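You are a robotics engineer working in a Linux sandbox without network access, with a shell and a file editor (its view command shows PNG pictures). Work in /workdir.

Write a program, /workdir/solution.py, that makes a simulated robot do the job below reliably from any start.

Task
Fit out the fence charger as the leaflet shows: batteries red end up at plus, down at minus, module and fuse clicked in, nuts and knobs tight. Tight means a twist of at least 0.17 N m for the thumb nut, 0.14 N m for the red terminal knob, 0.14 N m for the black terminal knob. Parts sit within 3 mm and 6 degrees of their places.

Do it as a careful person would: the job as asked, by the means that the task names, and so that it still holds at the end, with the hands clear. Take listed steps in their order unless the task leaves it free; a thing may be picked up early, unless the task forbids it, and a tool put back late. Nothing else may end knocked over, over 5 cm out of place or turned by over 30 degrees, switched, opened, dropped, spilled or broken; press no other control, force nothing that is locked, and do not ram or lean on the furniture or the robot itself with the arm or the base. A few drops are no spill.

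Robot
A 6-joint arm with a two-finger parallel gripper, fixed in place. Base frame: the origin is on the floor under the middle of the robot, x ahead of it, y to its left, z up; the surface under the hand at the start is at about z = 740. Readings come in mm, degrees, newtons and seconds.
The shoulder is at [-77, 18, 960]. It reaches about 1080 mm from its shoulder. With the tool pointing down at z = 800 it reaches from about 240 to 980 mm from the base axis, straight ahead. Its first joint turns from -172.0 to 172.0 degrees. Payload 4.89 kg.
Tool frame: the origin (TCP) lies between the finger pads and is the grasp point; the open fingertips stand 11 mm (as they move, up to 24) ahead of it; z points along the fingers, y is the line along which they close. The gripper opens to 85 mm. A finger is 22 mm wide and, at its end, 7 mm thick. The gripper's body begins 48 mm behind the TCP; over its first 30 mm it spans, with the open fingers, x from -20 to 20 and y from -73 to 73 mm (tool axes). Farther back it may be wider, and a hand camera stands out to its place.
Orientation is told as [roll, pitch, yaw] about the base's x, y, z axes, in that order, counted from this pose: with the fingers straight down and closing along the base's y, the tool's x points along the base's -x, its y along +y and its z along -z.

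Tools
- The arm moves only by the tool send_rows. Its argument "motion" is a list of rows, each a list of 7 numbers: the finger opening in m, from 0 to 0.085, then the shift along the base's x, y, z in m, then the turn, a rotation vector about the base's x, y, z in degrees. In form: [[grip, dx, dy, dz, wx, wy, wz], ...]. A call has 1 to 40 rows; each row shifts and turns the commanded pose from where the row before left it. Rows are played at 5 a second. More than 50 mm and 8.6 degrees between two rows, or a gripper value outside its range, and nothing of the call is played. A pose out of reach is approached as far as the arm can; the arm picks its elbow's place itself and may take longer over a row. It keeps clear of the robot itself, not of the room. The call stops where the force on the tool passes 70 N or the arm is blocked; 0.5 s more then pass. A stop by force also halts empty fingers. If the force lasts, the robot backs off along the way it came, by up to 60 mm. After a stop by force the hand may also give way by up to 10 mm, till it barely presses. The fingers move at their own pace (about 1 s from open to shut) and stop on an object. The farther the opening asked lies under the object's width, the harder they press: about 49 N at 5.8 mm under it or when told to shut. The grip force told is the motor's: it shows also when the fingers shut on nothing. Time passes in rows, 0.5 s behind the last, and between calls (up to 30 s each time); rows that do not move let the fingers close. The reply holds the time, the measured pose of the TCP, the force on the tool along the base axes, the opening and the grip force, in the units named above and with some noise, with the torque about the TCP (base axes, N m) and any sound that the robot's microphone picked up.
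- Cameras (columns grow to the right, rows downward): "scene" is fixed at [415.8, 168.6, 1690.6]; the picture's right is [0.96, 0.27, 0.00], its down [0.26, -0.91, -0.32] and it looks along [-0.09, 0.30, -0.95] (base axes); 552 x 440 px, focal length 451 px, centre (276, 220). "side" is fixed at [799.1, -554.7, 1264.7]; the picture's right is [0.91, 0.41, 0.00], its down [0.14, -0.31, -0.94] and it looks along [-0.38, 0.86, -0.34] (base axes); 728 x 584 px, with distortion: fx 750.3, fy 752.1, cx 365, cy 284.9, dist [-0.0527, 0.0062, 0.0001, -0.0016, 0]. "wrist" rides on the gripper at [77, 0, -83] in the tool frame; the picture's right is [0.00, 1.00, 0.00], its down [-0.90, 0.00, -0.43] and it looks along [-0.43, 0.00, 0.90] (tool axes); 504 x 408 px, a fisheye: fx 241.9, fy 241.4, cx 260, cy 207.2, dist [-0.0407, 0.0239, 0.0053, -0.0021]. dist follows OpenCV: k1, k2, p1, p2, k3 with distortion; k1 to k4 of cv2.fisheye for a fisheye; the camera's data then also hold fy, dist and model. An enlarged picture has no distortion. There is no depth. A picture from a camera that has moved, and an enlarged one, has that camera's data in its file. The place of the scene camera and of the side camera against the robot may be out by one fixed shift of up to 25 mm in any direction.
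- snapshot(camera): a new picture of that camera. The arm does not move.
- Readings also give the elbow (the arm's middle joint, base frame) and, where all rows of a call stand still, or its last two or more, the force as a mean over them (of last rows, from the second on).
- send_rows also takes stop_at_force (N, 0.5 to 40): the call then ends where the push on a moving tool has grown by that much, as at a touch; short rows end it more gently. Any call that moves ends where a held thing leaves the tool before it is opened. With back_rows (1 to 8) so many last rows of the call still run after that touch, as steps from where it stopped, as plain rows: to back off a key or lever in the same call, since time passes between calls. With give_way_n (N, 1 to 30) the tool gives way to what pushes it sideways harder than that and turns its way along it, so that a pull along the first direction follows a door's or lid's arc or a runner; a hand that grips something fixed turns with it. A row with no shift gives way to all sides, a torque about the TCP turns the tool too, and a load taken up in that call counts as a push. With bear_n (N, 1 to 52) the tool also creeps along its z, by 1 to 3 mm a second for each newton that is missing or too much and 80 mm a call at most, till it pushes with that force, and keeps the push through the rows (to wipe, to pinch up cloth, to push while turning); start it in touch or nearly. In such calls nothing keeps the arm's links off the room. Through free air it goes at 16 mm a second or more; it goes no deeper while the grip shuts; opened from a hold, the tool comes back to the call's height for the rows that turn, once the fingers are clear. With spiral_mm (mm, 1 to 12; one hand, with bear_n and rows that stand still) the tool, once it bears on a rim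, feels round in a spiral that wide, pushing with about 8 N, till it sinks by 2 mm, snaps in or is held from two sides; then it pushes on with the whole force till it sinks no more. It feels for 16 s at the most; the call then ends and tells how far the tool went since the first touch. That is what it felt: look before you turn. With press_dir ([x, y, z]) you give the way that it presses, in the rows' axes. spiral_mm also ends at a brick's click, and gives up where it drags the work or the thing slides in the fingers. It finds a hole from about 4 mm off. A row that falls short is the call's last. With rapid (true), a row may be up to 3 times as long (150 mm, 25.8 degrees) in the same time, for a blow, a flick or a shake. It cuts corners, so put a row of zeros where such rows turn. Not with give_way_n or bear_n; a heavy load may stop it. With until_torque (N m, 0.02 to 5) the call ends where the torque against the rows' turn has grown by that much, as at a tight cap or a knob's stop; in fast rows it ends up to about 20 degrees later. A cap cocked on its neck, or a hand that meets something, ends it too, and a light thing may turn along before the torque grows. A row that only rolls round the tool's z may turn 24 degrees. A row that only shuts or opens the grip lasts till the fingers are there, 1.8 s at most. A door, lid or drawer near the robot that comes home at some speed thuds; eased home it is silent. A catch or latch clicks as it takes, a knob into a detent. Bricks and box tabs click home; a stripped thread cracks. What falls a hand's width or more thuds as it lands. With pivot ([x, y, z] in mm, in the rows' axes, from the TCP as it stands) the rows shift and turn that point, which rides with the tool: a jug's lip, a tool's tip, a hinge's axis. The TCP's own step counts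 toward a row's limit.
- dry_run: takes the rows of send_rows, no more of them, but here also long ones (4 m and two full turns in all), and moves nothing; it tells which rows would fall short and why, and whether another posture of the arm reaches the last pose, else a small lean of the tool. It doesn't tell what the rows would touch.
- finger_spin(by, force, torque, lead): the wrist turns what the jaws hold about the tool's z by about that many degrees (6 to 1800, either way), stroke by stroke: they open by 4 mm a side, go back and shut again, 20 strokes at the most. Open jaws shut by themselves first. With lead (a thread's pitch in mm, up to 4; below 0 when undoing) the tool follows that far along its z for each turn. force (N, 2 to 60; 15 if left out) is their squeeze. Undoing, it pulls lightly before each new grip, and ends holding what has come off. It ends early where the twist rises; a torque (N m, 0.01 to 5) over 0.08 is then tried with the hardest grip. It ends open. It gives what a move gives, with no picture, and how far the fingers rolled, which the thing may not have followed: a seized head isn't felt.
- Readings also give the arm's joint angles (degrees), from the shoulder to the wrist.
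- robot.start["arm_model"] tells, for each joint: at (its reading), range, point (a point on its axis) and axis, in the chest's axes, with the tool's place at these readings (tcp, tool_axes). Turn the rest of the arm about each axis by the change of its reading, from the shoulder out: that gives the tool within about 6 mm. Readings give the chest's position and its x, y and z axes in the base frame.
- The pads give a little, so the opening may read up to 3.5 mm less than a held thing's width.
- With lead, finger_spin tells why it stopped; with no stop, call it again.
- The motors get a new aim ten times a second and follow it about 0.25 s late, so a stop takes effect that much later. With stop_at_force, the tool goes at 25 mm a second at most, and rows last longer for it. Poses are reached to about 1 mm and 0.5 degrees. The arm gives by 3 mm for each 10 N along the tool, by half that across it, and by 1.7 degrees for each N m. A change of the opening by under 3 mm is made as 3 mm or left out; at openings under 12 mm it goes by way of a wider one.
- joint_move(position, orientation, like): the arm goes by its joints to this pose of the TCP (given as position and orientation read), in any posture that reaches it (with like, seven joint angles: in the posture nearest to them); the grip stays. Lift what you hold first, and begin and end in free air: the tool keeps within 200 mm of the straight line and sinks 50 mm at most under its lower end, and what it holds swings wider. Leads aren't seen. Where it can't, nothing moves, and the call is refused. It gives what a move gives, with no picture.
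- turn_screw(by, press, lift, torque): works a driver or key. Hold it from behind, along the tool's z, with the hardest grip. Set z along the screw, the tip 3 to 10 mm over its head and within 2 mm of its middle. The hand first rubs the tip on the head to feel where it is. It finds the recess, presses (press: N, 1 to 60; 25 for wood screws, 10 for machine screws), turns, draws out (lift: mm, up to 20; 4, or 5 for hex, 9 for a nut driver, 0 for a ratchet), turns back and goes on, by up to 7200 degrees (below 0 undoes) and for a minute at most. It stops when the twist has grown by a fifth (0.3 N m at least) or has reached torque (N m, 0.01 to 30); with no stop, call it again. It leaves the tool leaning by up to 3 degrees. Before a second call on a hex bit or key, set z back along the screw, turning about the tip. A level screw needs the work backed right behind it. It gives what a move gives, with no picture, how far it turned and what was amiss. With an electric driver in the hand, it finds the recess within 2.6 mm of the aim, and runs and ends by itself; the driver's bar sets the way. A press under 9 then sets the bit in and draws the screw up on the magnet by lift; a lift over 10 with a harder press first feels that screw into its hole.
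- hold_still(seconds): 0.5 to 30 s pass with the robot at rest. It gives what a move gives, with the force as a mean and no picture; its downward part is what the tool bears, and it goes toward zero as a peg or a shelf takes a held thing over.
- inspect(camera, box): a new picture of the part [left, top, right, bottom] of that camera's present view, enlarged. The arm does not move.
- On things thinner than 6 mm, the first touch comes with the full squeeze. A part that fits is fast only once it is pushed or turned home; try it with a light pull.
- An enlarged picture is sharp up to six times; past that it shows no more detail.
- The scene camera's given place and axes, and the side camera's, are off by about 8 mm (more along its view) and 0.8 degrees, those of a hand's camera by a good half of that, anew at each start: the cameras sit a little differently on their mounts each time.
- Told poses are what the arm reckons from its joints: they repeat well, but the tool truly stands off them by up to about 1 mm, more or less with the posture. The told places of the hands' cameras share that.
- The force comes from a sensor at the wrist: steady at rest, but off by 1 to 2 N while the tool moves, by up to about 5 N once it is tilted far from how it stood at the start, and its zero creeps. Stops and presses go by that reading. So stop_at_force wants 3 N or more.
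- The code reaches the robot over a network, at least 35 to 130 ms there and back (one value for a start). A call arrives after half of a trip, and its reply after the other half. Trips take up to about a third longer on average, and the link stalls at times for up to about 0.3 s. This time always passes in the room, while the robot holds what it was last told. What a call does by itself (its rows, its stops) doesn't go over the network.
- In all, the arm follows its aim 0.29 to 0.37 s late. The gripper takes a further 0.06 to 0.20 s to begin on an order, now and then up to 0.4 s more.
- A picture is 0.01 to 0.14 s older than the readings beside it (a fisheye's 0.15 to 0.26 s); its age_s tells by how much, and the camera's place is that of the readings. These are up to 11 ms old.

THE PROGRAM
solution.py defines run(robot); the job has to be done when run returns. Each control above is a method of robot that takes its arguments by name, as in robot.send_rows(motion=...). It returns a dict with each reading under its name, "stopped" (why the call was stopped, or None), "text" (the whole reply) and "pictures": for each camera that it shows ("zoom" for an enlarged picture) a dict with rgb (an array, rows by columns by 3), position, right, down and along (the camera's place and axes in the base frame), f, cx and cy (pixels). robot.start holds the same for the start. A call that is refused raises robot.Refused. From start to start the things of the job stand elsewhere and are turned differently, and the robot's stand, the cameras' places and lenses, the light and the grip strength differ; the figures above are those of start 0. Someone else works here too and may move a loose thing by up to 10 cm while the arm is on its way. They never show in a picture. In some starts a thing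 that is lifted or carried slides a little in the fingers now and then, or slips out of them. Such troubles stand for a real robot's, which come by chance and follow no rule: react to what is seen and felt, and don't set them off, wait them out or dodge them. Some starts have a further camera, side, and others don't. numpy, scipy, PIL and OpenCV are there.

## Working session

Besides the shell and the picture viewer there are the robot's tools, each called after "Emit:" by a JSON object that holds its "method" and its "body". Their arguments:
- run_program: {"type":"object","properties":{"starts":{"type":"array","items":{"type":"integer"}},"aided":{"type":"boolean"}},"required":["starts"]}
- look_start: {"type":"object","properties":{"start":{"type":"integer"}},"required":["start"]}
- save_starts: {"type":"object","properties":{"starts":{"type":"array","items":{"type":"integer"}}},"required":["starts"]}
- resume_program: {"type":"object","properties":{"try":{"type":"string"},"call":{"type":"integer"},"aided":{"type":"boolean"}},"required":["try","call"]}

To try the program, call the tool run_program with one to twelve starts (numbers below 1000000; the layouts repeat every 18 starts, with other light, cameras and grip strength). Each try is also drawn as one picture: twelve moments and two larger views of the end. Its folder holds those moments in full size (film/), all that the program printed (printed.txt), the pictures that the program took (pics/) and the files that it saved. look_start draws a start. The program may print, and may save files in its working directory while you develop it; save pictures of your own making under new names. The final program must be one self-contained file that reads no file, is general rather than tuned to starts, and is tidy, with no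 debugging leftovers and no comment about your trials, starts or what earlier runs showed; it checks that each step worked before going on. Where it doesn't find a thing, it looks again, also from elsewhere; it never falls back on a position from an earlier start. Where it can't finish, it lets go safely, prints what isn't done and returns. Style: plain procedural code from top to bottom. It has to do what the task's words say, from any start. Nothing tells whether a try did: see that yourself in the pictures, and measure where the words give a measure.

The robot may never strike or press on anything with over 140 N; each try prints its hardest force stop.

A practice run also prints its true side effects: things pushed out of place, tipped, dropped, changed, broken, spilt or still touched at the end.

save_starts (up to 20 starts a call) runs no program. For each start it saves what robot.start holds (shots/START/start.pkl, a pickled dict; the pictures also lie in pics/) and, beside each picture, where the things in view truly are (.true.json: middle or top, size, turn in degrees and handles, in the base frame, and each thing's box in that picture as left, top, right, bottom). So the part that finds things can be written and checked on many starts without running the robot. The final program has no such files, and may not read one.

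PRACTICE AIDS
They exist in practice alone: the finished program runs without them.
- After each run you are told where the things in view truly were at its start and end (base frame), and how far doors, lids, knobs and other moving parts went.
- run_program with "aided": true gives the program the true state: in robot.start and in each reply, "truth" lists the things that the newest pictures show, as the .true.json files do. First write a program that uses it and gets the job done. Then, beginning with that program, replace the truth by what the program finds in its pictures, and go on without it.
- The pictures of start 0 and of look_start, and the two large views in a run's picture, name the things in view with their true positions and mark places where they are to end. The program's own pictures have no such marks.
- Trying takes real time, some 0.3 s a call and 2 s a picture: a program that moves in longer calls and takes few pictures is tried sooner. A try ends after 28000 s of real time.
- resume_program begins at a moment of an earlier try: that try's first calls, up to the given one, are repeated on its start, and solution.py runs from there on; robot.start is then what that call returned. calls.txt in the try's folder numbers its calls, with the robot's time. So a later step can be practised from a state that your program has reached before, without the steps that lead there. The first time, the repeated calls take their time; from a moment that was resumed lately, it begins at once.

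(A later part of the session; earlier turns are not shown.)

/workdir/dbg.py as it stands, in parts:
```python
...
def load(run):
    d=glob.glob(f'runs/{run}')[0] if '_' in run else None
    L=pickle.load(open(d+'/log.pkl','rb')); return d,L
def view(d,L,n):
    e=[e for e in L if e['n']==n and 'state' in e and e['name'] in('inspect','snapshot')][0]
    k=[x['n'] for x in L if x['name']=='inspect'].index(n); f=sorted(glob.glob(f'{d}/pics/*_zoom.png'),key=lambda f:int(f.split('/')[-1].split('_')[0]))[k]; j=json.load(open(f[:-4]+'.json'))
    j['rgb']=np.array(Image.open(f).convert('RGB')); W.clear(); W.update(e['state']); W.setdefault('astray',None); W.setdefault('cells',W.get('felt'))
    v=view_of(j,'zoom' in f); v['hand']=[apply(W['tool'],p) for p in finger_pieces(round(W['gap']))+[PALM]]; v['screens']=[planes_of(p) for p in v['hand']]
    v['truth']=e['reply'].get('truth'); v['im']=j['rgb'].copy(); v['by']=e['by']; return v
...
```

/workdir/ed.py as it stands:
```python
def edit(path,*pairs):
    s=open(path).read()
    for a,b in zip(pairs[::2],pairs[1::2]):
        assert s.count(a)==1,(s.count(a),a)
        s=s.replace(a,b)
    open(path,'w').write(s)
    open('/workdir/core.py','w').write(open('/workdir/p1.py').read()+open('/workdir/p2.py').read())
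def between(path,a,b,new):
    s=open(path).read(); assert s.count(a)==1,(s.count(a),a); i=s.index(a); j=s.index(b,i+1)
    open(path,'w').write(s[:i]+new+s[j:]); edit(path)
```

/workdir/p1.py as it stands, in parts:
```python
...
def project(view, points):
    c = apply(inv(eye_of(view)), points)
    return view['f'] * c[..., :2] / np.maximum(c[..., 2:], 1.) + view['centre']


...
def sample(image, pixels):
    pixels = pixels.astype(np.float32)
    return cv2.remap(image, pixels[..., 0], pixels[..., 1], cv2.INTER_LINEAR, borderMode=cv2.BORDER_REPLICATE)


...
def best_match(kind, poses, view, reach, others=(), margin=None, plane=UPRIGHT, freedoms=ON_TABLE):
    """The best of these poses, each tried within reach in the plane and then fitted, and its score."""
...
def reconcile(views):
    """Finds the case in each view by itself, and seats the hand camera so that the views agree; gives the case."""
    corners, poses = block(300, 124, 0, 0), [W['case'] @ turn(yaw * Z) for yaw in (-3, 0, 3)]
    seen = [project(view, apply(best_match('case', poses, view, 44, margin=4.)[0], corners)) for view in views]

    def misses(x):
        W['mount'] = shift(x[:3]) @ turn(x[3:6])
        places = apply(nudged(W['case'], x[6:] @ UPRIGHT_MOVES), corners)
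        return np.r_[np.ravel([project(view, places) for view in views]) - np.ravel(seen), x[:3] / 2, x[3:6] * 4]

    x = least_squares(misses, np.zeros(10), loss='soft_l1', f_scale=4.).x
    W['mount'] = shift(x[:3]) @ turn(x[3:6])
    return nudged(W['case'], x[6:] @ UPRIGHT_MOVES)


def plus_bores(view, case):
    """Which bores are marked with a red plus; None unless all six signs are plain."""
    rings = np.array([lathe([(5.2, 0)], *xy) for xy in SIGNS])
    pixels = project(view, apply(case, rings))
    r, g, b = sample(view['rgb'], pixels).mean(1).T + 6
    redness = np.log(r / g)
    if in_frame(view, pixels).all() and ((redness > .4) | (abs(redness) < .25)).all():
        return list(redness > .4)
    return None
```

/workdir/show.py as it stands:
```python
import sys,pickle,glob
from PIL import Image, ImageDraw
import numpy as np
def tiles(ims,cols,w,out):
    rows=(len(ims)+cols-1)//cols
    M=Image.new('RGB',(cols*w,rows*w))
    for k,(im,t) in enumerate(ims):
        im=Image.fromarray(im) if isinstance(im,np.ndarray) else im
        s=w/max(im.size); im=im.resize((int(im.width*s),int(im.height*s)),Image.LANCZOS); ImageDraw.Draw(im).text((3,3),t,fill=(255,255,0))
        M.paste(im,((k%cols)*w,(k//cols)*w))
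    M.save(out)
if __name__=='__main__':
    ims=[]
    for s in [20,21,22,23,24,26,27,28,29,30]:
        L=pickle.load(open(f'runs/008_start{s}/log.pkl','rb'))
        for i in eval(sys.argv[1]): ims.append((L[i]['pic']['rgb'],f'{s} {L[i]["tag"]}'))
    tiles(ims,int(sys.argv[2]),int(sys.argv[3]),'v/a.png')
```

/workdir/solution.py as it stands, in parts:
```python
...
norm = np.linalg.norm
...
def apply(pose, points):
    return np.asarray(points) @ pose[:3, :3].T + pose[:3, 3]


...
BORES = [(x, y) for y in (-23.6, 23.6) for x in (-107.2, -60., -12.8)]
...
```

Emit:
{"method": "run_program", "body": {"starts": [294,295,296,297,298,299,300,301,302,303,304,305], "aided": true}}

```text
start 294: the program ran to its end; ended at 1930 s after 892 calls; force stops 0; side effects: none; picture: runs/022_start294/film.png
truly, at the start (base frame, mm): fence charger case middle [613.0, 201.0, 785.0], turned -82.0 degrees; battery middle [535.0, 523.0, 762.0], turned -90.0 degrees; battery middle [533.0, 467.0, 762.0], turned -90.0 degrees; battery middle [533.0, 411.0, 762.0], turned -90.0 degrees; battery middle [627.0, 523.0, 762.0], turned -90.0 degrees; battery middle [627.0, 467.0, 762.0], turned -90.0 degrees; battery middle [625.0, 411.0, 762.0], turned -90.0 degrees; battery cover middle [549.0, -232.0, 761.0], turned -160.0 degrees; thumb nut middle [320.0, 186.0, 747.0], turned -55.0 degrees; thumb nut middle [439.0, 256.0, 747.0], turned 129.0 degrees; red terminal knob middle [471.0, 53.0, 751.0], turned 94.0 degrees; black terminal knob middle [446.0, 134.0, 751.0], turned -72.0 degrees; pulse module middle [696.0, 8.0, 755.0], turned -69.0 degrees; blade fuse middle [491.0, -5.0, 744.0], turned -50.0 degrees; pillar middle [690.0, -365.0, 834.0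], turned -90.0 degrees; tree spindle middle [545.0, -400.0, 854.0], turned -90.0 degrees
truly, at the end (base frame, mm): fence charger case middle [612.0, 201.0, 785.0], turned -82.0 degrees; battery middle [634.0, 216.0, 779.0], turned 137.0 degrees; battery middle [574.0, 304.0, 779.0], turned 107.0 degrees; battery middle [626.0, 264.0, 779.0], turned 131.0 degrees; battery middle [581.0, 257.0, 779.0], turned 127.0 degrees; battery middle [621.0, 310.0, 779.0], turned 66.0 degrees; battery middle [587.0, 211.0, 779.0], turned 108.0 degrees; battery cover middle [604.0, 261.0, 809.0], turned 98.0 degrees; thumb nut middle [594.0, 336.0, 821.0], turned -58.0 degrees; thumb nut middle [614.0, 185.0, 821.0], turned 97.0 degrees; red terminal knob middle [583.0, 131.0, 799.0], turned -120.0 degrees; black terminal knob middle [591.0, 75.0, 799.0], turned -115.0 degrees; pulse module middle [659.0, 89.0, 802.0], turned -82.0 degrees; blade fuse middle [652.0, 144.0, 794.0], turned -82.0 degrees; leaflet middle [843.0, 117.0, 873.0], turned -95.0 degrees
892 1930s Done: the fence charger is fitted out.
calls 892 clock 1930.3 real 2807 cpu 351

start 295: the program ran to its end; ended at 1921 s after 886 calls; force stops 0; side effects: none; picture: runs/022_start295/film.png
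truly, at the start (base frame, mm): fence charger case middle [394.0, 712.0, 785.0], turned -46.0 degrees; battery middle [114.0, 854.0, 762.0], turned -45.0 degrees; battery middle [153.0, 814.0, 762.0], turned -45.0 degrees; battery middle [192.0, 774.0, 762.0], turned -45.0 degrees; battery middle [179.0, 919.0, 762.0], turned -45.0 degrees; battery middle [219.0, 880.0, 762.0], turned -45.0 degrees; battery middle [257.0, 839.0, 762.0], turned -45.0 degrees; battery cover middle [583.0, 291.0, 761.0], turned 127.0 degrees; thumb nut middle [279.0, 614.0, 747.0], turned 122.0 degrees; thumb nut middle [223.0, 659.0, 747.0], turned 115.0 degrees; red terminal knob middle [349.0, 527.0, 751.0], turned 179.0 degrees; black terminal knob middle [400.0, 431.0, 751.0], turned -96.0 degrees; pulse module middle [663.0, 624.0, 755.0], turned 21.0 degrees; blade fuse middle [577.0, 445.0, 744.0], turned 139.0 degrees
truly, at the end (base frame, mm): fence charger case middle [394.0, 711.0, 785.0], turned -46.0 degrees; battery middle [336.0, 805.0, 779.0], turned 101.0 degrees; battery middle [368.0, 704.0, 779.0], turned 139.0 degrees; battery middle [369.0, 770.0, 779.0], turned -152.0 degrees; battery middle [335.0, 738.0, 779.0], turned -169.0 degrees; battery middle [401.0, 736.0, 779.0], turned 172.0 degrees; battery middle [302.0, 770.0, 779.0], turned 167.0 degrees; battery cover middle [353.0, 755.0, 809.0], turned 134.0 degrees; thumb nut middle [405.0, 699.0, 821.0], turned 116.0 degrees; thumb nut middle [299.0, 809.0, 821.0], turned 127.0 degrees; red terminal knob middle [413.0, 637.0, 799.0], turned 157.0 degrees; black terminal knob middle [452.0, 597.0, 799.0], turned -70.0 degrees; pulse module middle [499.0, 649.0, 802.0], turned 134.0 degrees; blade fuse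 middle [460.0, 689.0, 794.0], turned -46.0 degrees; leaflet middle [513.0, 929.0, 873.0], turned -35.0 degrees
886 1921s Done: the fence charger is fitted out.
calls 886 clock 1921.0 real 2752 cpu 337

start 296: the program ran to its end; ended at 2752 s after 1228 calls; force stops 0; side effects: none; picture: runs/022_start296/film.png
truly, at the start (base frame, mm): fence charger case middle [286.0, 640.0, 785.0], turned 136.0 degrees; battery middle [8.0, 819.0, 762.0], turned -45.0 degrees; battery middle [47.0, 778.0, 762.0], turned -45.0 degrees; battery middle [86.0, 739.0, 762.0], turned -45.0 degrees; battery middle [73.0, 884.0, 762.0], turned -45.0 degrees; battery middle [113.0, 844.0, 762.0], turned -45.0 degrees; battery middle [151.0, 804.0, 762.0], turned -45.0 degrees; battery cover middle [539.0, 318.0, 761.0], turned -69.0 degrees; thumb nut middle [91.0, 510.0, 747.0], turned -5.0 degrees; thumb nut middle [251.0, 536.0, 747.0], turned -171.0 degrees; red terminal knob middle [329.0, 447.0, 751.0], turned 44.0 degrees; black terminal knob middle [106.0, 439.0, 751.0], turned -22.0 degrees; pulse module middle [460.0, 495.0, 770.0], turned -45.0 degrees; blade fuse middle [359.0, 329.0, 744.0], turned -33.0 degrees
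truly, at the end (base frame, mm): fence charger case middle [285.0, 641.0, 785.0], turned 136.0 degrees; battery middle [346.0, 549.0, 779.0], turned 42.0 degrees; battery middle [378.0, 584.0, 779.0], turned 169.0 degrees; battery middle [311.0, 649.0, 779.0], turned -169.0 degrees; battery middle [345.0, 617.0, 779.0], turned -167.0 degrees; battery middle [279.0, 615.0, 779.0], turned 141.0 degrees; battery middle [313.0, 583.0, 779.0], turned 178.0 degrees; battery cover middle [329.0, 600.0, 809.0], turned -44.0 degrees; thumb nut middle [274.0, 652.0, 821.0], turned 163.0 degrees; thumb nut middle [383.0, 547.0, 821.0], turned 170.0 degrees; red terminal knob middle [264.0, 714.0, 799.0], turned 42.0 degrees; black terminal knob middle [224.0, 753.0, 799.0], turned -27.0 degrees; pulse module middle [179.0, 700.0, 802.0], turned 136.0 degrees; blade fuse middle [218.0, 661.0, 794.0], turned 137.0 degrees; leaflet middle [531.0, 749.0, 873.0], turned -41.0 degrees
1228 2752s Done: the fence charger is fitted out.
calls 1228 clock 2751.8 real 3616 cpu 579

start 297: the program ran to its end; ended at 2285 s after 1027 calls; force stops 0; side effects: none; picture: runs/022_start297/film.png
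truly, at the start (base frame, mm): fence charger case middle [513.0, 612.0, 785.0], turned -41.0 degrees; battery middle [220.0, 819.0, 762.0], turned -45.0 degrees; battery middle [259.0, 778.0, 762.0], turned -45.0 degrees; battery middle [298.0, 739.0, 762.0], turned -45.0 degrees; battery middle [285.0, 884.0, 762.0], turned -45.0 degrees; battery middle [325.0, 844.0, 762.0], turned -45.0 degrees; battery middle [363.0, 804.0, 762.0], turned -45.0 degrees; battery cover middle [748.0, 306.0, 761.0], turned 157.0 degrees; thumb nut middle [467.0, 510.0, 747.0], turned -50.0 degrees; thumb nut middle [315.0, 550.0, 747.0], turned 21.0 degrees; red terminal knob middle [447.0, 420.0, 751.0], turned -111.0 degrees; black terminal knob middle [487.0, 456.0, 751.0], turned -86.0 degrees; pulse module middle [674.0, 614.0, 755.0], turned -146.0 degrees; blade fuse middle [789.0, 540.0, 744.0], turned -56.0 degrees
truly, at the end (base frame, mm): fence charger case middle [512.0, 612.0, 785.0], turned -41.0 degrees; battery middle [517.0, 638.0, 779.0], turned -177.0 degrees; battery middle [482.0, 669.0, 779.0], turned 133.0 degrees; battery middle [415.0, 665.0, 779.0], turned 146.0 degrees; battery middle [451.0, 634.0, 779.0], turned -161.0 degrees; battery middle [446.0, 700.0, 779.0], turned 107.0 degrees; battery middle [487.0, 602.0, 779.0], turned 152.0 degrees; battery cover middle [467.0, 650.0, 809.0], turned -41.0 degrees; thumb nut middle [524.0, 601.0, 821.0], turned -47.0 degrees; thumb nut middle [409.0, 701.0, 821.0], turned 55.0 degrees; red terminal knob middle [536.0, 540.0, 799.0], turned 100.0 degrees; black terminal knob middle [579.0, 503.0, 799.0], turned -60.0 degrees; pulse module middle [621.0, 559.0, 802.0], turned 139.0 degrees; blade fuse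 middle [580.0, 595.0, 794.0], turned -41.0 degrees; leaflet middle [667.0, 859.0, 873.0], turned -39.0 degrees
1027 2285s Done: the fence charger is fitted out.
calls 1027 clock 2284.9 real 3178 cpu 474

start 298: the program ran to its end; ended at 2072 s after 952 calls; force stops 0; side effects: none; picture: runs/022_start298/film.png
truly, at the start (base frame, mm): fence charger case middle [312.0, 578.0, 785.0], turned 135.0 degrees; battery middle [44.0, 784.0, 762.0], turned -45.0 degrees; battery middle [82.0, 743.0, 762.0], turned -45.0 degrees; battery middle [122.0, 703.0, 762.0], turned -45.0 degrees; battery middle [109.0, 849.0, 762.0], turned -45.0 degrees; battery middle [148.0, 809.0, 762.0], turned -45.0 degrees; battery middle [187.0, 768.0, 762.0], turned -45.0 degrees; battery cover middle [613.0, 301.0, 761.0], turned 144.0 degrees; thumb nut middle [44.0, 560.0, 747.0], turned 57.0 degrees; thumb nut middle [166.0, 585.0, 747.0], turned -48.0 degrees; red terminal knob middle [317.0, 422.0, 751.0], turned -55.0 degrees; black terminal knob middle [282.0, 360.0, 751.0], turned 14.0 degrees; pulse module middle [495.0, 460.0, 770.0], turned -45.0 degrees; blade fuse middle [410.0, 336.0, 744.0], turned -35.0 degrees
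truly, at the end (base frame, mm): fence charger case middle [310.0, 578.0, 785.0], turned 135.0 degrees; battery middle [369.0, 553.0, 779.0], turned -180.0 degrees; battery middle [336.0, 585.0, 779.0], turned -176.0 degrees; battery middle [336.0, 519.0, 779.0], turned -175.0 degrees; battery middle [303.0, 552.0, 779.0], turned 150.0 degrees; battery middle [370.0, 486.0, 779.0], turned 133.0 degrees; battery middle [404.0, 519.0, 779.0], turned 164.0 degrees; battery cover middle [352.0, 536.0, 809.0], turned 135.0 degrees; thumb nut middle [407.0, 482.0, 821.0], turned 4.0 degrees; thumb nut middle [299.0, 589.0, 821.0], turned -65.0 degrees; red terminal knob middle [290.0, 651.0, 799.0], turned -53.0 degrees; black terminal knob middle [250.0, 690.0, 799.0], turned 154.0 degrees; pulse module middle [204.0, 637.0, 803.0], turned 136.0 degrees; blade fuse middle [244.0, 599.0, 794.0], turned -45.0 degrees; leaflet middle [568.0, 679.0, 873.0], turned -51.0 degrees
952 2072s Done: the fence charger is fitted out.
calls 952 clock 2071.5 real 2977 cpu 359

start 299: the program ran to its end; ended at 1815 s after 822 calls; force stops 0; side effects: none; picture: runs/022_start299/film.png
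truly, at the start (base frame, mm): fence charger case middle [419.0, 622.0, 785.0], turned -33.0 degrees; battery middle [114.0, 784.0, 762.0], turned -45.0 degrees; battery middle [153.0, 743.0, 762.0], turned -45.0 degrees; battery middle [192.0, 703.0, 762.0], turned -45.0 degrees; battery middle [179.0, 849.0, 762.0], turned -45.0 degrees; battery middle [219.0, 809.0, 762.0], turned -45.0 degrees; battery middle [257.0, 768.0, 762.0], turned -45.0 degrees; battery cover middle [479.0, 245.0, 761.0], turned -175.0 degrees; thumb nut middle [324.0, 526.0, 747.0], turned -44.0 degrees; thumb nut middle [264.0, 455.0, 747.0], turned -2.0 degrees; red terminal knob middle [274.0, 364.0, 751.0], turned 140.0 degrees; black terminal knob middle [388.0, 453.0, 751.0], turned 177.0 degrees; pulse module middle [638.0, 331.0, 755.0], turned -100.0 degrees; blade fuse middle [523.0, 417.0, 762.0], turned -45.0 degrees; tree spindle middle [774.0, 138.0, 854.0], turned -45.0 degrees; pillar middle [852.0, 265.0, 834.0], turned -45.0 degrees
truly, at the end (base frame, mm): fence charger case middle [419.0, 621.0, 785.0], turned -33.0 degrees; battery middle [421.0, 648.0, 779.0], turned -169.0 degrees; battery middle [382.0, 673.0, 779.0], turned 152.0 degrees; battery middle [317.0, 659.0, 779.0], turned 164.0 degrees; battery middle [356.0, 635.0, 779.0], turned -154.0 degrees; battery middle [343.0, 700.0, 779.0], turned 107.0 degrees; battery middle [396.0, 609.0, 779.0], turned 147.0 degrees; battery cover middle [368.0, 655.0, 809.0], turned 147.0 degrees; thumb nut middle [306.0, 695.0, 821.0], turned -40.0 degrees; thumb nut middle [433.0, 612.0, 821.0], turned 5.0 degrees; red terminal knob middle [454.0, 553.0, 799.0], turned 132.0 degrees; black terminal knob middle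 [501.0, 523.0, 799.0], turned 163.0 degrees; pulse module middle [535.0, 584.0, 802.0], turned 147.0 degrees; blade fuse middle [489.0, 614.0, 794.0], turned -33.0 degrees; leaflet middle [634.0, 716.0, 873.0], turned -42.0 degrees
822 1815s Done: the fence charger is fitted out.
calls 822 clock 1815.0 real 2627 cpu 335

start 300: the program ran to its end; ended at 2817 s after 1340 calls; force stops 0; side effects: none; picture: runs/022_start300/film.png
truly, at the start (base frame, mm): fence charger case middle [360.0, 633.0, 785.0], turned 118.0 degrees; battery middle [79.0, 819.0, 762.0], turned -45.0 degrees; battery middle [117.0, 778.0, 762.0], turned -45.0 degrees; battery middle [157.0, 739.0, 762.0], turned -45.0 degrees; battery middle [144.0, 884.0, 762.0], turned -45.0 degrees; battery middle [183.0, 844.0, 762.0], turned -45.0 degrees; battery middle [222.0, 804.0, 762.0], turned -45.0 degrees; battery cover middle [546.0, 311.0, 761.0], turned -109.0 degrees; thumb nut middle [165.0, 515.0, 747.0], turned 12.0 degrees; thumb nut middle [209.0, 538.0, 747.0], turned -116.0 degrees; red terminal knob middle [320.0, 474.0, 751.0], turned -10.0 degrees; black terminal knob middle [224.0, 388.0, 751.0], turned 140.0 degrees; pulse module middle [530.0, 495.0, 770.0], turned -45.0 degrees; blade fuse middle [300.0, 388.0, 744.0], turned -58.0 degrees
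truly, at the end (base frame, mm): fence charger case middle [359.0, 633.0, 785.0], turned 118.0 degrees; battery middle [389.0, 527.0, 779.0], turned 132.0 degrees; battery middle [430.0, 549.0, 779.0], turned 155.0 degrees; battery middle [385.0, 633.0, 779.0], turned 175.0 degrees; battery middle [344.0, 610.0, 779.0], turned 136.0 degrees; battery middle [408.0, 591.0, 779.0], turned 178.0 degrees; battery middle [366.0, 569.0, 779.0], turned 162.0 degrees; battery cover middle [388.0, 581.0, 809.0], turned 118.0 degrees; thumb nut middle [352.0, 647.0, 821.0], turned 155.0 degrees; thumb nut middle [423.0, 513.0, 821.0], turned 139.0 degrees; red terminal knob middle [362.0, 709.0, 799.0], turned 23.0 degrees; black terminal knob middle [336.0, 759.0, 799.0], turned 162.0 degrees; pulse module middle [276.0, 721.0, 802.0], turned -62.0 degrees; blade fuse middle [302.0, 673.0, 794.0], turned 118.0 degrees; leaflet middle [578.0, 769.0, 873.0], turned -43.0 degrees
1340 2817s Done: the fence charger is fitted out.
calls 1340 clock 2817.2 real 3897 cpu 552

start 301: the program ran to its end; ended at 1960 s after 942 calls; force stops 0; side effects: none; picture: runs/022_start301/film.png
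truly, at the start (base frame, mm): fence charger case middle [478.0, 648.0, 785.0], turned -52.0 degrees; battery middle [149.0, 819.0, 762.0], turned -45.0 degrees; battery middle [188.0, 778.0, 762.0], turned -45.0 degrees; battery middle [228.0, 739.0, 762.0], turned -45.0 degrees; battery middle [214.0, 884.0, 762.0], turned -45.0 degrees; battery middle [254.0, 844.0, 762.0], turned -45.0 degrees; battery middle [293.0, 804.0, 762.0], turned -45.0 degrees; battery cover middle [723.0, 307.0, 761.0], turned -123.0 degrees; thumb nut middle [232.0, 502.0, 747.0], turned -36.0 degrees; thumb nut middle [414.0, 488.0, 747.0], turned -39.0 degrees; red terminal knob middle [324.0, 505.0, 751.0], turned 42.0 degrees; black terminal knob middle [463.0, 416.0, 751.0], turned -122.0 degrees; pulse module middle [627.0, 369.0, 755.0], turned -32.0 degrees; blade fuse middle [399.0, 378.0, 744.0], turned -111.0 degrees; tree spindle middle [810.0, 173.0, 854.0], turned -45.0 degrees; pillar middle [887.0, 301.0, 834.0], turned -45.0 degrees
truly, at the end (base frame, mm): fence charger case middle [477.0, 647.0, 785.0], turned -52.0 degrees; battery middle [488.0, 672.0, 779.0], turned 172.0 degrees; battery middle [394.0, 717.0, 779.0], turned 152.0 degrees; battery middle [459.0, 709.0, 779.0], turned -177.0 degrees; battery middle [422.0, 680.0, 779.0], turned -173.0 degrees; battery middle [431.0, 746.0, 779.0], turned 86.0 degrees; battery middle [450.0, 642.0, 779.0], turned 136.0 degrees; battery cover middle [440.0, 694.0, 809.0], turned 128.0 degrees; thumb nut middle [487.0, 634.0, 821.0], turned -105.0 degrees; thumb nut middle [394.0, 755.0, 821.0], turned -29.0 degrees; red terminal knob middle [487.0, 571.0, 799.0], turned -100.0 degrees; black terminal knob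 middle [521.0, 527.0, 799.0], turned -130.0 degrees; pulse module middle [574.0, 573.0, 802.0], turned 128.0 degrees; blade fuse middle [540.0, 617.0, 794.0], turned -53.0 degrees; leaflet middle [573.0, 869.0, 873.0], turned -50.0 degrees
942 1960s Done: the fence charger is fitted out.
calls 942 clock 1959.6 real 2898 cpu 376

start 302: the program ran to its end; ended at 2149 s after 1033 calls; force stops 0; side effects: none; picture: runs/022_start302/film.png
truly, at the start (base frame, mm): fence charger case middle [336.0, 711.0, 785.0], turned -38.0 degrees; battery middle [79.0, 890.0, 762.0], turned -45.0 degrees; battery middle [117.0, 849.0, 762.0], turned -45.0 degrees; battery middle [157.0, 809.0, 762.0], turned -45.0 degrees; battery middle [144.0, 955.0, 762.0], turned -45.0 degrees; battery middle [184.0, 915.0, 762.0], turned -45.0 degrees; battery middle [222.0, 874.0, 762.0], turned -45.0 degrees; battery cover middle [709.0, 533.0, 761.0], turned 74.0 degrees; thumb nut middle [147.0, 577.0, 747.0], turned -135.0 degrees; thumb nut middle [199.0, 567.0, 747.0], turned 113.0 degrees; red terminal knob middle [239.0, 501.0, 751.0], turned 78.0 degrees; black terminal knob middle [296.0, 528.0, 751.0], turned 79.0 degrees; pulse module middle [530.0, 566.0, 770.0], turned -45.0 degrees; blade fuse middle [349.0, 397.0, 744.0], turned 12.0 degrees
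truly, at the end (base frame, mm): fence charger case middle [335.0, 711.0, 785.0], turned -38.0 degrees; battery middle [266.0, 796.0, 779.0], turned 112.0 degrees; battery middle [310.0, 700.0, 779.0], turned 150.0 degrees; battery middle [302.0, 766.0, 779.0], turned -136.0 degrees; battery middle [273.0, 729.0, 779.0], turned -159.0 degrees; battery middle [340.0, 738.0, 779.0], turned 173.0 degrees; battery middle [237.0, 758.0, 779.0], turned 150.0 degrees; battery cover middle [287.0, 748.0, 809.0], turned -38.0 degrees; thumb nut middle [228.0, 795.0, 821.0], turned 118.0 degrees; thumb nut middle [347.0, 701.0, 821.0], turned 75.0 degrees; red terminal knob middle [363.0, 640.0, 799.0], turned -43.0 degrees; black terminal knob middle [407.0, 605.0, 799.0], turned 95.0 degrees; pulse module middle [447.0, 663.0, 802.0], turned 142.0 degrees; blade fuse middle [403.0, 697.0, 794.0], turned -38.0 degrees; leaflet middle [429.0, 935.0, 873.0], turned -41.0 degrees
1033 2149s Done: the fence charger is fitted out.
calls 1033 clock 2148.7 real 3105 cpu 433

start 303: the program ran to its end; ended at 2583 s after 1147 calls; force stops 0; side effects: none; picture: runs/022_start303/film.png
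truly, at the start (base frame, mm): fence charger case middle [334.0, 616.0, 785.0], turned -34.0 degrees; battery middle [44.0, 784.0, 762.0], turned -45.0 degrees; battery middle [82.0, 743.0, 762.0], turned -45.0 degrees; battery middle [122.0, 703.0, 762.0], turned -45.0 degrees; battery middle [109.0, 849.0, 762.0], turned -45.0 degrees; battery middle [148.0, 809.0, 762.0], turned -45.0 degrees; battery middle [187.0, 768.0, 762.0], turned -45.0 degrees; battery cover middle [621.0, 339.0, 761.0], turned -177.0 degrees; thumb nut middle [146.0, 624.0, 747.0], turned -43.0 degrees; thumb nut middle [227.0, 493.0, 747.0], turned 58.0 degrees; red terminal knob middle [320.0, 445.0, 751.0], turned -134.0 degrees; black terminal knob middle [303.0, 393.0, 751.0], turned 159.0 degrees; pulse module middle [517.0, 404.0, 755.0], turned -140.0 degrees; blade fuse middle [441.0, 333.0, 744.0], turned -3.0 degrees; leaflet middle [555.0, 729.0, 873.0], turned -49.0 degrees
truly, at the end (base frame, mm): fence charger case middle [334.0, 617.0, 785.0], turned -34.0 degrees; battery middle [257.0, 695.0, 779.0], turned -140.0 degrees; battery middle [231.0, 657.0, 779.0], turned 160.0 degrees; battery middle [297.0, 670.0, 779.0], turned 142.0 degrees; battery middle [336.0, 644.0, 779.0], turned -178.0 degrees; battery middle [271.0, 631.0, 779.0], turned 175.0 degrees; battery middle [310.0, 604.0, 779.0], turned 153.0 degrees; battery cover middle [284.0, 650.0, 809.0], turned 146.0 degrees; thumb nut middle [221.0, 692.0, 821.0], turned -71.0 degrees; thumb nut middle [347.0, 608.0, 821.0], turned -129.0 degrees; red terminal knob middle [368.0, 549.0, 799.0], turned -155.0 degrees; black terminal knob middle [414.0, 518.0, 799.0], turned 157.0 degrees; pulse module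 middle [449.0, 579.0, 802.0], turned -34.0 degrees; blade fuse middle [403.0, 609.0, 794.0], turned -34.0 degrees; leaflet middle [555.0, 729.0, 873.0], turned -49.0 degrees
1147 2583s Done: the fence charger is fitted out.
calls 1147 clock 2582.7 real 3650 cpu 620

start 304: the program ran to its end; ended at 1923 s after 908 calls; force stops 0; side effects: none; picture: runs/022_start304/film.png
truly, at the start (base frame, mm): fence charger case middle [458.0, 636.0, 785.0], turned -37.0 degrees; battery middle [149.0, 819.0, 762.0], turned -45.0 degrees; battery middle [188.0, 778.0, 762.0], turned -45.0 degrees; battery middle [228.0, 739.0, 762.0], turned -45.0 degrees; battery middle [214.0, 884.0, 762.0], turned -45.0 degrees; battery middle [254.0, 844.0, 762.0], turned -45.0 degrees; battery middle [293.0, 804.0, 762.0], turned -45.0 degrees; battery cover middle [625.0, 258.0, 761.0], turned 121.0 degrees; thumb nut middle [161.0, 590.0, 747.0], turned -21.0 degrees; thumb nut middle [358.0, 540.0, 747.0], turned -72.0 degrees; red terminal knob middle [425.0, 507.0, 751.0], turned -142.0 degrees; black terminal knob middle [324.0, 444.0, 751.0], turned 92.0 degrees; pulse module middle [601.0, 495.0, 770.0], turned -45.0 degrees; blade fuse middle [559.0, 453.0, 762.0], turned -45.0 degrees; tree spindle middle [810.0, 173.0, 854.0], turned -45.0 degrees
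truly, at the end (base frame, mm): fence charger case middle [459.0, 635.0, 785.0], turned -37.0 degrees; battery middle [462.0, 662.0, 779.0], turned -173.0 degrees; battery middle [425.0, 690.0, 779.0], turned 143.0 degrees; battery middle [360.0, 681.0, 779.0], turned 141.0 degrees; battery middle [397.0, 652.0, 779.0], turned -173.0 degrees; battery middle [388.0, 718.0, 779.0], turned 114.0 degrees; battery middle [434.0, 624.0, 779.0], turned 142.0 degrees; battery cover middle [410.0, 672.0, 809.0], turned 143.0 degrees; thumb nut middle [350.0, 717.0, 821.0], turned 56.0 degrees; thumb nut middle [471.0, 626.0, 821.0], turned -83.0 degrees; red terminal knob middle [488.0, 565.0, 799.0], turned 166.0 degrees; black terminal knob middle [533.0, 532.0, 799.0], turned 74.0 degrees; pulse module middle [571.0, 590.0, 802.0], turned -37.0 degrees; blade fuse middle [528.0, 623.0, 795.0], turned 143.0 degrees; leaflet middle [598.0, 820.0, 873.0], turned -43.0 degrees
908 1923s Done: the fence charger is fitted out.
calls 908 clock 1922.6 real 2769 cpu 331

start 305: the program ran to its end; ended at 1777 s after 811 calls; force stops 0; side effects: none; picture: runs/022_start305/film.png
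truly, at the start (base frame, mm): fence charger case middle [628.0, 121.0, 785.0], turned -89.0 degrees; battery middle [535.0, 473.0, 762.0], turned -90.0 degrees; battery middle [533.0, 417.0, 762.0], turned -90.0 degrees; battery middle [533.0, 361.0, 762.0], turned -90.0 degrees; battery middle [627.0, 473.0, 762.0], turned -90.0 degrees; battery middle [627.0, 417.0, 762.0], turned -90.0 degrees; battery middle [625.0, 361.0, 762.0], turned -90.0 degrees; battery cover middle [695.0, -210.0, 761.0], turned 15.0 degrees; thumb nut middle [477.0, 312.0, 747.0], turned -88.0 degrees; thumb nut middle [404.0, 212.0, 747.0], turned -164.0 degrees; red terminal knob middle [403.0, 145.0, 751.0], turned -73.0 degrees; black terminal knob middle [502.0, 92.0, 751.0], turned 22.0 degrees; pulse module middle [625.0, -75.0, 770.0], turned -90.0 degrees; blade fuse middle [565.0, -75.0, 762.0], turned -90.0 degrees; leaflet middle [847.0, 160.0, 873.0], turned -99.0 degrees
truly, at the end (base frame, mm): fence charger case middle [627.0, 121.0, 785.0], turned -89.0 degrees; battery middle [649.0, 135.0, 779.0], turned 136.0 degrees; battery middle [601.0, 227.0, 779.0], turned 104.0 degrees; battery middle [648.0, 182.0, 779.0], turned 85.0 degrees; battery middle [649.0, 229.0, 779.0], turned 60.0 degrees; battery middle [601.0, 181.0, 779.0], turned 149.0 degrees; battery middle [603.0, 134.0, 779.0], turned 89.0 degrees; battery cover middle [625.0, 180.0, 809.0], turned -89.0 degrees; thumb nut middle [624.0, 257.0, 821.0], turned -114.0 degrees; thumb nut middle [627.0, 105.0, 821.0], turned -172.0 degrees; red terminal knob middle [590.0, 54.0, 799.0], turned -110.0 degrees; black terminal knob middle [591.0, -2.0, 799.0], turned -5.0 degrees; pulse module middle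 [661.0, 4.0, 802.0], turned -89.0 degrees; blade fuse middle [660.0, 60.0, 794.0], turned -89.0 degrees; leaflet middle [847.0, 160.0, 873.0], turned -99.0 degrees
811 1777s Done: the fence charger is fitted out.
calls 811 clock 1777.2 real 2623 cpu 366
```

```bash
cd /workdir && cp final_v1.py solution.py && grep -h "Trying again" runs/022_*/log.txt | cut -d' ' -f3- | sort | uniq -c | sort -rn; for d in runs/022_*; do echo $d $(grep -o "tightened to [0-9.]*" $d/log.txt | cut -c14-); done; python - <<'EOF'
from dbg import *
import collections
c=collections.Counter()
for d in sorted(glob.glob('runs/02[012]_*')):
    L=pickle.load(open(d+'/log.pkl','rb'))
    end=L[-1]['state']; fmax=0
    for e in L:
        r=e.get('reply') or {}
        if r.get('heard') and d[5:8]=='022': c[(str(r['heard'])[:40],e['by'][-2])]+=1
        if 'wrist_force' in r: fmax=max(fmax,norm(r['wrist_force']))
        for k in r:
            if k.startswith('out of'): c[(k[:12],d)]+=1
    # true battery tilts in the last view before the cover goes on
    rv=[e for e in L if e['name']=='inspect' and 'review_batteries' in e['by']]
    s=''
    if rv:
        e=rv[-1]; case=e['state']['case']
        T=[t for t in e['reply']['truth'] if t['name']=='battery']
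        for b,p in zip(BORES,e['state']['plus']):
            q=apply(case,[*b,0]); t=min(T,key=lambda t:norm(np.array(t['centre'])[:2]-q[:2]))
            s+=f" {'+' if p else '-'}{t['tilt']:.0f}"
    print(d[5:],s,'max force',round(fmax))
for k,v in c.items(): print(v,k)
EOF
```

```text
     29 Trying again: the nut slipped out of the fingers.
     16 Trying again: the module slipped out of the fingers.
     13 Trying again: the cover slipped out of the fingers.
     12 Trying again: the red knob slipped out of the fingers.
     12 Trying again: the fuse slipped out of the fingers.
     12 Trying again: the black knob slipped out of the fingers.
     12 Trying again: the battery slipped out of the fingers.
      8 Trying again: the fingers did not get hold of the nut.
      3 Trying again: the nut has to be taken another way.
      2 Trying again: the nut is no longer where it was.
      2 Trying again: something is in the way of the fingers at the fuse.
      1 Trying again: the module is no longer where it was.
      1 Trying again: the fuse is not on its seat.
      1 Trying again: the fingers did not get hold of the module.
      1 Trying again: the fingers did not get hold of the cover.
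      1 Trying again: the black knob is no longer where it was.
      1 Trying again: something is in the way of the fingers at the nut.
runs/022_start294 0.31 0.29 0.24 0.24
runs/022_start295 0.30 0.30 0.25 0.26
runs/022_start296 0.34 0.31 0.23 0.24
runs/022_start297 0.30 0.30 0.23 0.29
runs/022_start298 0.40 0.30 0.24 0.50
runs/022_start299 0.28 0.28 0.27 0.25
runs/022_start300 0.35 0.30 0.30 0.21
runs/022_start301 0.28 0.28 0.25 0.30
runs/022_start302 0.35 0.29 0.48 0.42
runs/022_start303 0.30 0.33 0.26 0.23
runs/022_start304 0.28 0.29 0.31 0.25
runs/022_start305 0.32 0.36 0.26 0.26
020_start252  +0 -180 +0 -180 +0 -180 max force 26
020_start253  +0 -180 +0 -180 +0 -180 max force 24
020_start254  +0 -180 +0 -180 +0 -180 max force 34
020_start255  +0 -180 +0 -180 +0 -180 max force 22
020_start256  +0 -180 +0 -180 +0 -180 max force 23
020_start257  +0 -180 +0 -180 +0 -180 max force 31
020_start258  +0 -180 +0 -180 +0 -180 max force 6
020_start259  +0 -180 +0 -180 +0 -180 max force 42
020_start260  +0 -180 +0 -180 +0 -180 max force 27
020_start261  +0 -180 +0 -180 +0 -180 max force 20
020_start262  +0 -180 +0 -180 +0 -180 max force 25
020_start263  +0 -180 +0 -180 +0 -180 max force 30
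021_start258  +0 -180 +0 -180 +0 -180 max force 37
021_start264  +0 -180 +0 -180 +0 -180 max force 29
021_start265  +0 -180 +0 -180 +0 -180 max force 17
021_start266  +0 -180 +0 -180 +0 -180 max force 51
021_start267  +0 -180 +0 -180 +0 -180 max force 24
021_start268  +0 -180 +0 -180 +0 -180 max force 35
021_start269  +0 -180 +0 -180 +0 -180 max force 30
021_start276  +0 -180 +0 -180 +0 -180 max force 21
021_start287  +0 -180 +0 -180 +0 -180 max force 22
021_start293  +0 -180 +0 -180 +0 -180 max force 31
022_start294  +0 -180 +0 -180 +0 -180 max force 25
022_start295  +0 -180 +0 -180 +0 -180 max force 28
022_start296  +0 -180 +0 -180 +0 -180 max force 25
022_start297  +0 -180 +0 -180 +0 -180 max force 29
022_start298  +0 -180 +0 -180 +0 -180 max force 39
022_start299  +0 -180 +0 -180 +0 -180 max force 24
022_start300  +0 -180 +0 -180 +0 -180 max force 51
022_start301  +0 -180 +0 -180 +0 -180 max force 23
022_start302  +0 -180 +0 -180 +0 -180 max force 40
022_start303  +0 -180 +0 -180 +0 -180 max force 24
022_start304  +0 -180 +0 -180 +0 -180 max force 40
022_start305  +0 -180 +0 -180 +0 -180 max force 18
24 ('snap', 'push')
1 ('thud', 'travel')
```

```bash
cd /workdir && cat build.py && python build.py && wc -l final.py && python -m py_compile final.py && grep -n "dbg\|print(\|open(\|truth\|import " final.py; echo ---comments; grep -n "#" final.py | grep -v "# ----" | cut -c1-150; echo ---unused; python - <<'EOF'
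import ast,re,collections
src=open('/workdir/final.py').read(); tree=ast.parse(src)
names=collections.Counter(n.id for n in ast.walk(tree) if isinstance(n,ast.Name) and isinstance(n.ctx,ast.Load))
for n in tree.body:
    if isinstance(n,ast.FunctionDef):
        if not names[n.name]: print('unused fn',n.name)
        loads={x.id for x in ast.walk(n) if isinstance(x,ast.Name) and isinstance(x.ctx,ast.Load)}
        stores={x.id for x in ast.walk(n) if isinstance(x,ast.Name) and isinstance(x.ctx,ast.Store)}|{a.arg for a in n.args.args}
        if stores-loads-{'_'}: print(n.name,stores-loads-{'_'})
    if isinstance(n,ast.Assign):
        for t in ast.walk(n.targets[0]):
            if isinstance(t,ast.Name) and not names[t.id]: print('unused const',t.id)
keys=collections.Counter(re.findall(r"W\['(\w+)'\]",src)); print(keys)
print(max(len(l) for l in src.splitlines()))
EOF
```

```text
import re,py_compile,sys
src=open('p1.py').read()+open('p2.py').read()
out='\n'.join(l for l in src.split('\n') if not l.rstrip().endswith('# dbg'))
open('final.py','w').write(out)
py_compile.compile('final.py',doraise=True)
print(len(out.split('\n')),'lines; long:',[i+1 for i,l in enumerate(out.split('\n')) if len(l)>120])
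1718 lines; long: []
1717 final.py
7:import functools
8:import itertools
10:import cv2
11:import numpy as np
12:from scipy.optimize import least_squares
13:from scipy.spatial import ConvexHull
14:from scipy.spatial.transform import Rotation
1576:            print(f'The {kind} is tightened to {twist:.2f} N m.')
1670:            print(f'Trying again: {trouble}.')
1710:        print(f'Stopped: {trouble}.')
1716:        print(f'The hand stays where it is: {trouble}.')
1717:    print('Not done: ' + ', '.join(missing()) if missing() else 'Done: the fence charger is fitted out.')
---comments
16:W = {}  # what is known of the robot and the scene
20:# Lengths are in mm and angles in degrees. Poses are 4 x 4 matrices.
21:# A twist is a shift followed by a rotation vector.
111:# A part's origin is the middle of its lower end, with z up (a battery's red end is its top).
112:# The case's origin is the middle of its top, with x towards the sockets.
127:# How far over its seat a part first meets what it goes onto or into.
132:# How far over its seat a part may be let go.
135:LEAST_TWIST = {'nut': .17, 'red knob': .14, 'black knob': .14}  # N m
166:# Ranges of log(red / green), log(blue / green) and log(green), counted from the table's wood.
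181:# The colour and width of the patch that gives each loose thing away.
188:# How a thing may rest, likeliest first: orientation, height of its origin over the table,
189:# and the turn about the vertical after which it looks the same.
200:# How a part may be set down on the table.
203:# Lying on the cover, the fuse can be taken with an almost level hand and so be set in almost upright.
205:# How a part is gripped: its widths along its own y and x, and the heights on its axis at which
206:# the fingers take it from its top, from its side and from its bottom.
311:        if name in ('orange', 'yellow', 'red'):  # a clipped channel hides how strong these are
315:        if name in ('yellow', 'grey'):  # in sunlight these wash out to white
317:        if name == 'brass':  # upright faces mirror the table
352:            if other is not piece:  # there is no edge to see in front of a piece of the same colour
609:# The spin is the angle of the arm's last joint; at 0 the camera is on the robot's side of the hand.
612:GRIP_AHEAD = 18.3  # from the TCP to where the tool's axis crosses that of a gripped part
1152:    else:  # out there, other things of like colour may stand
1255:            if kind in THREADED and .4 < abs(z @ axis) < .87:  # a leaning finger must not reach past the far end
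1279:        if kind == 'battery':  # far bores first, so that no battery stands in the way of the next
1351:    if kind == 'battery' or grip['tool'][2, 2] > -.87:  # one slanted view cannot tell height from distance
1368:    hold = hold @ shift((inv(hold) - inv(grip['hold']))[1, 3] * Y)  # the fingers centre the part
1435:        aside = -125 * W['bench'][:3, 1] * (kind == 'cover')  # the cover would hide the case
1467:# Where a part is tried, as distance and direction from the seat's middle, and with which multiple of the usual push.
1481:        if kind in PLUGS and not inside:  # a socket resists from its mouth on, but gives way
1656:                if seat is None and kind == 'battery':  # it may have dropped right into a bore
---unused
plus_bores {'b'}
unused fn run
Counter({'tool': 44, 'case': 38, 'held': 28, 'things': 21, 'bench': 17, 'shoulder': 15, 'table': 13, 'gap': 12, 'fitted': 9, 'leaflet': 9, 'ends': 9, 'opening': 9, 'mount': 7, 'astray': 7, 'force': 6, 'aim': 6, 'troubles': 5, 'heard': 5, 'robot': 5, 'wood': 3, 'squeeze': 3, 'camera': 3, 'cells': 2, 'twist': 2, 'lens': 2, 'plus': 2, 'tray': 2, 'bare': 2})
119
```

```bash
cd /workdir && python - <<'EOF'
from ed import *
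edit('p1.py',"r, g, b = sample(view['rgb'], pixels).mean(1).T + 6","r, g, _ = sample(view['rgb'], pixels).mean(1).T + 6",
"""    seen = [project(view, apply(best_match('case', poses, view, 44, margin=4.)[0], corners)) for view in views]
""","""    seen = [project(view, apply(best_match('case', poses, view, 44, margin=4.)[0], corners)) for view in views]
""")
EOF
python build.py && cp final.py solution.py && cp final.py final_v2.py && md5sum solution.py
```

```text
1718 lines; long: []
20e380c5f426c7f4c404e34dc7ad5f0c  solution.py
```

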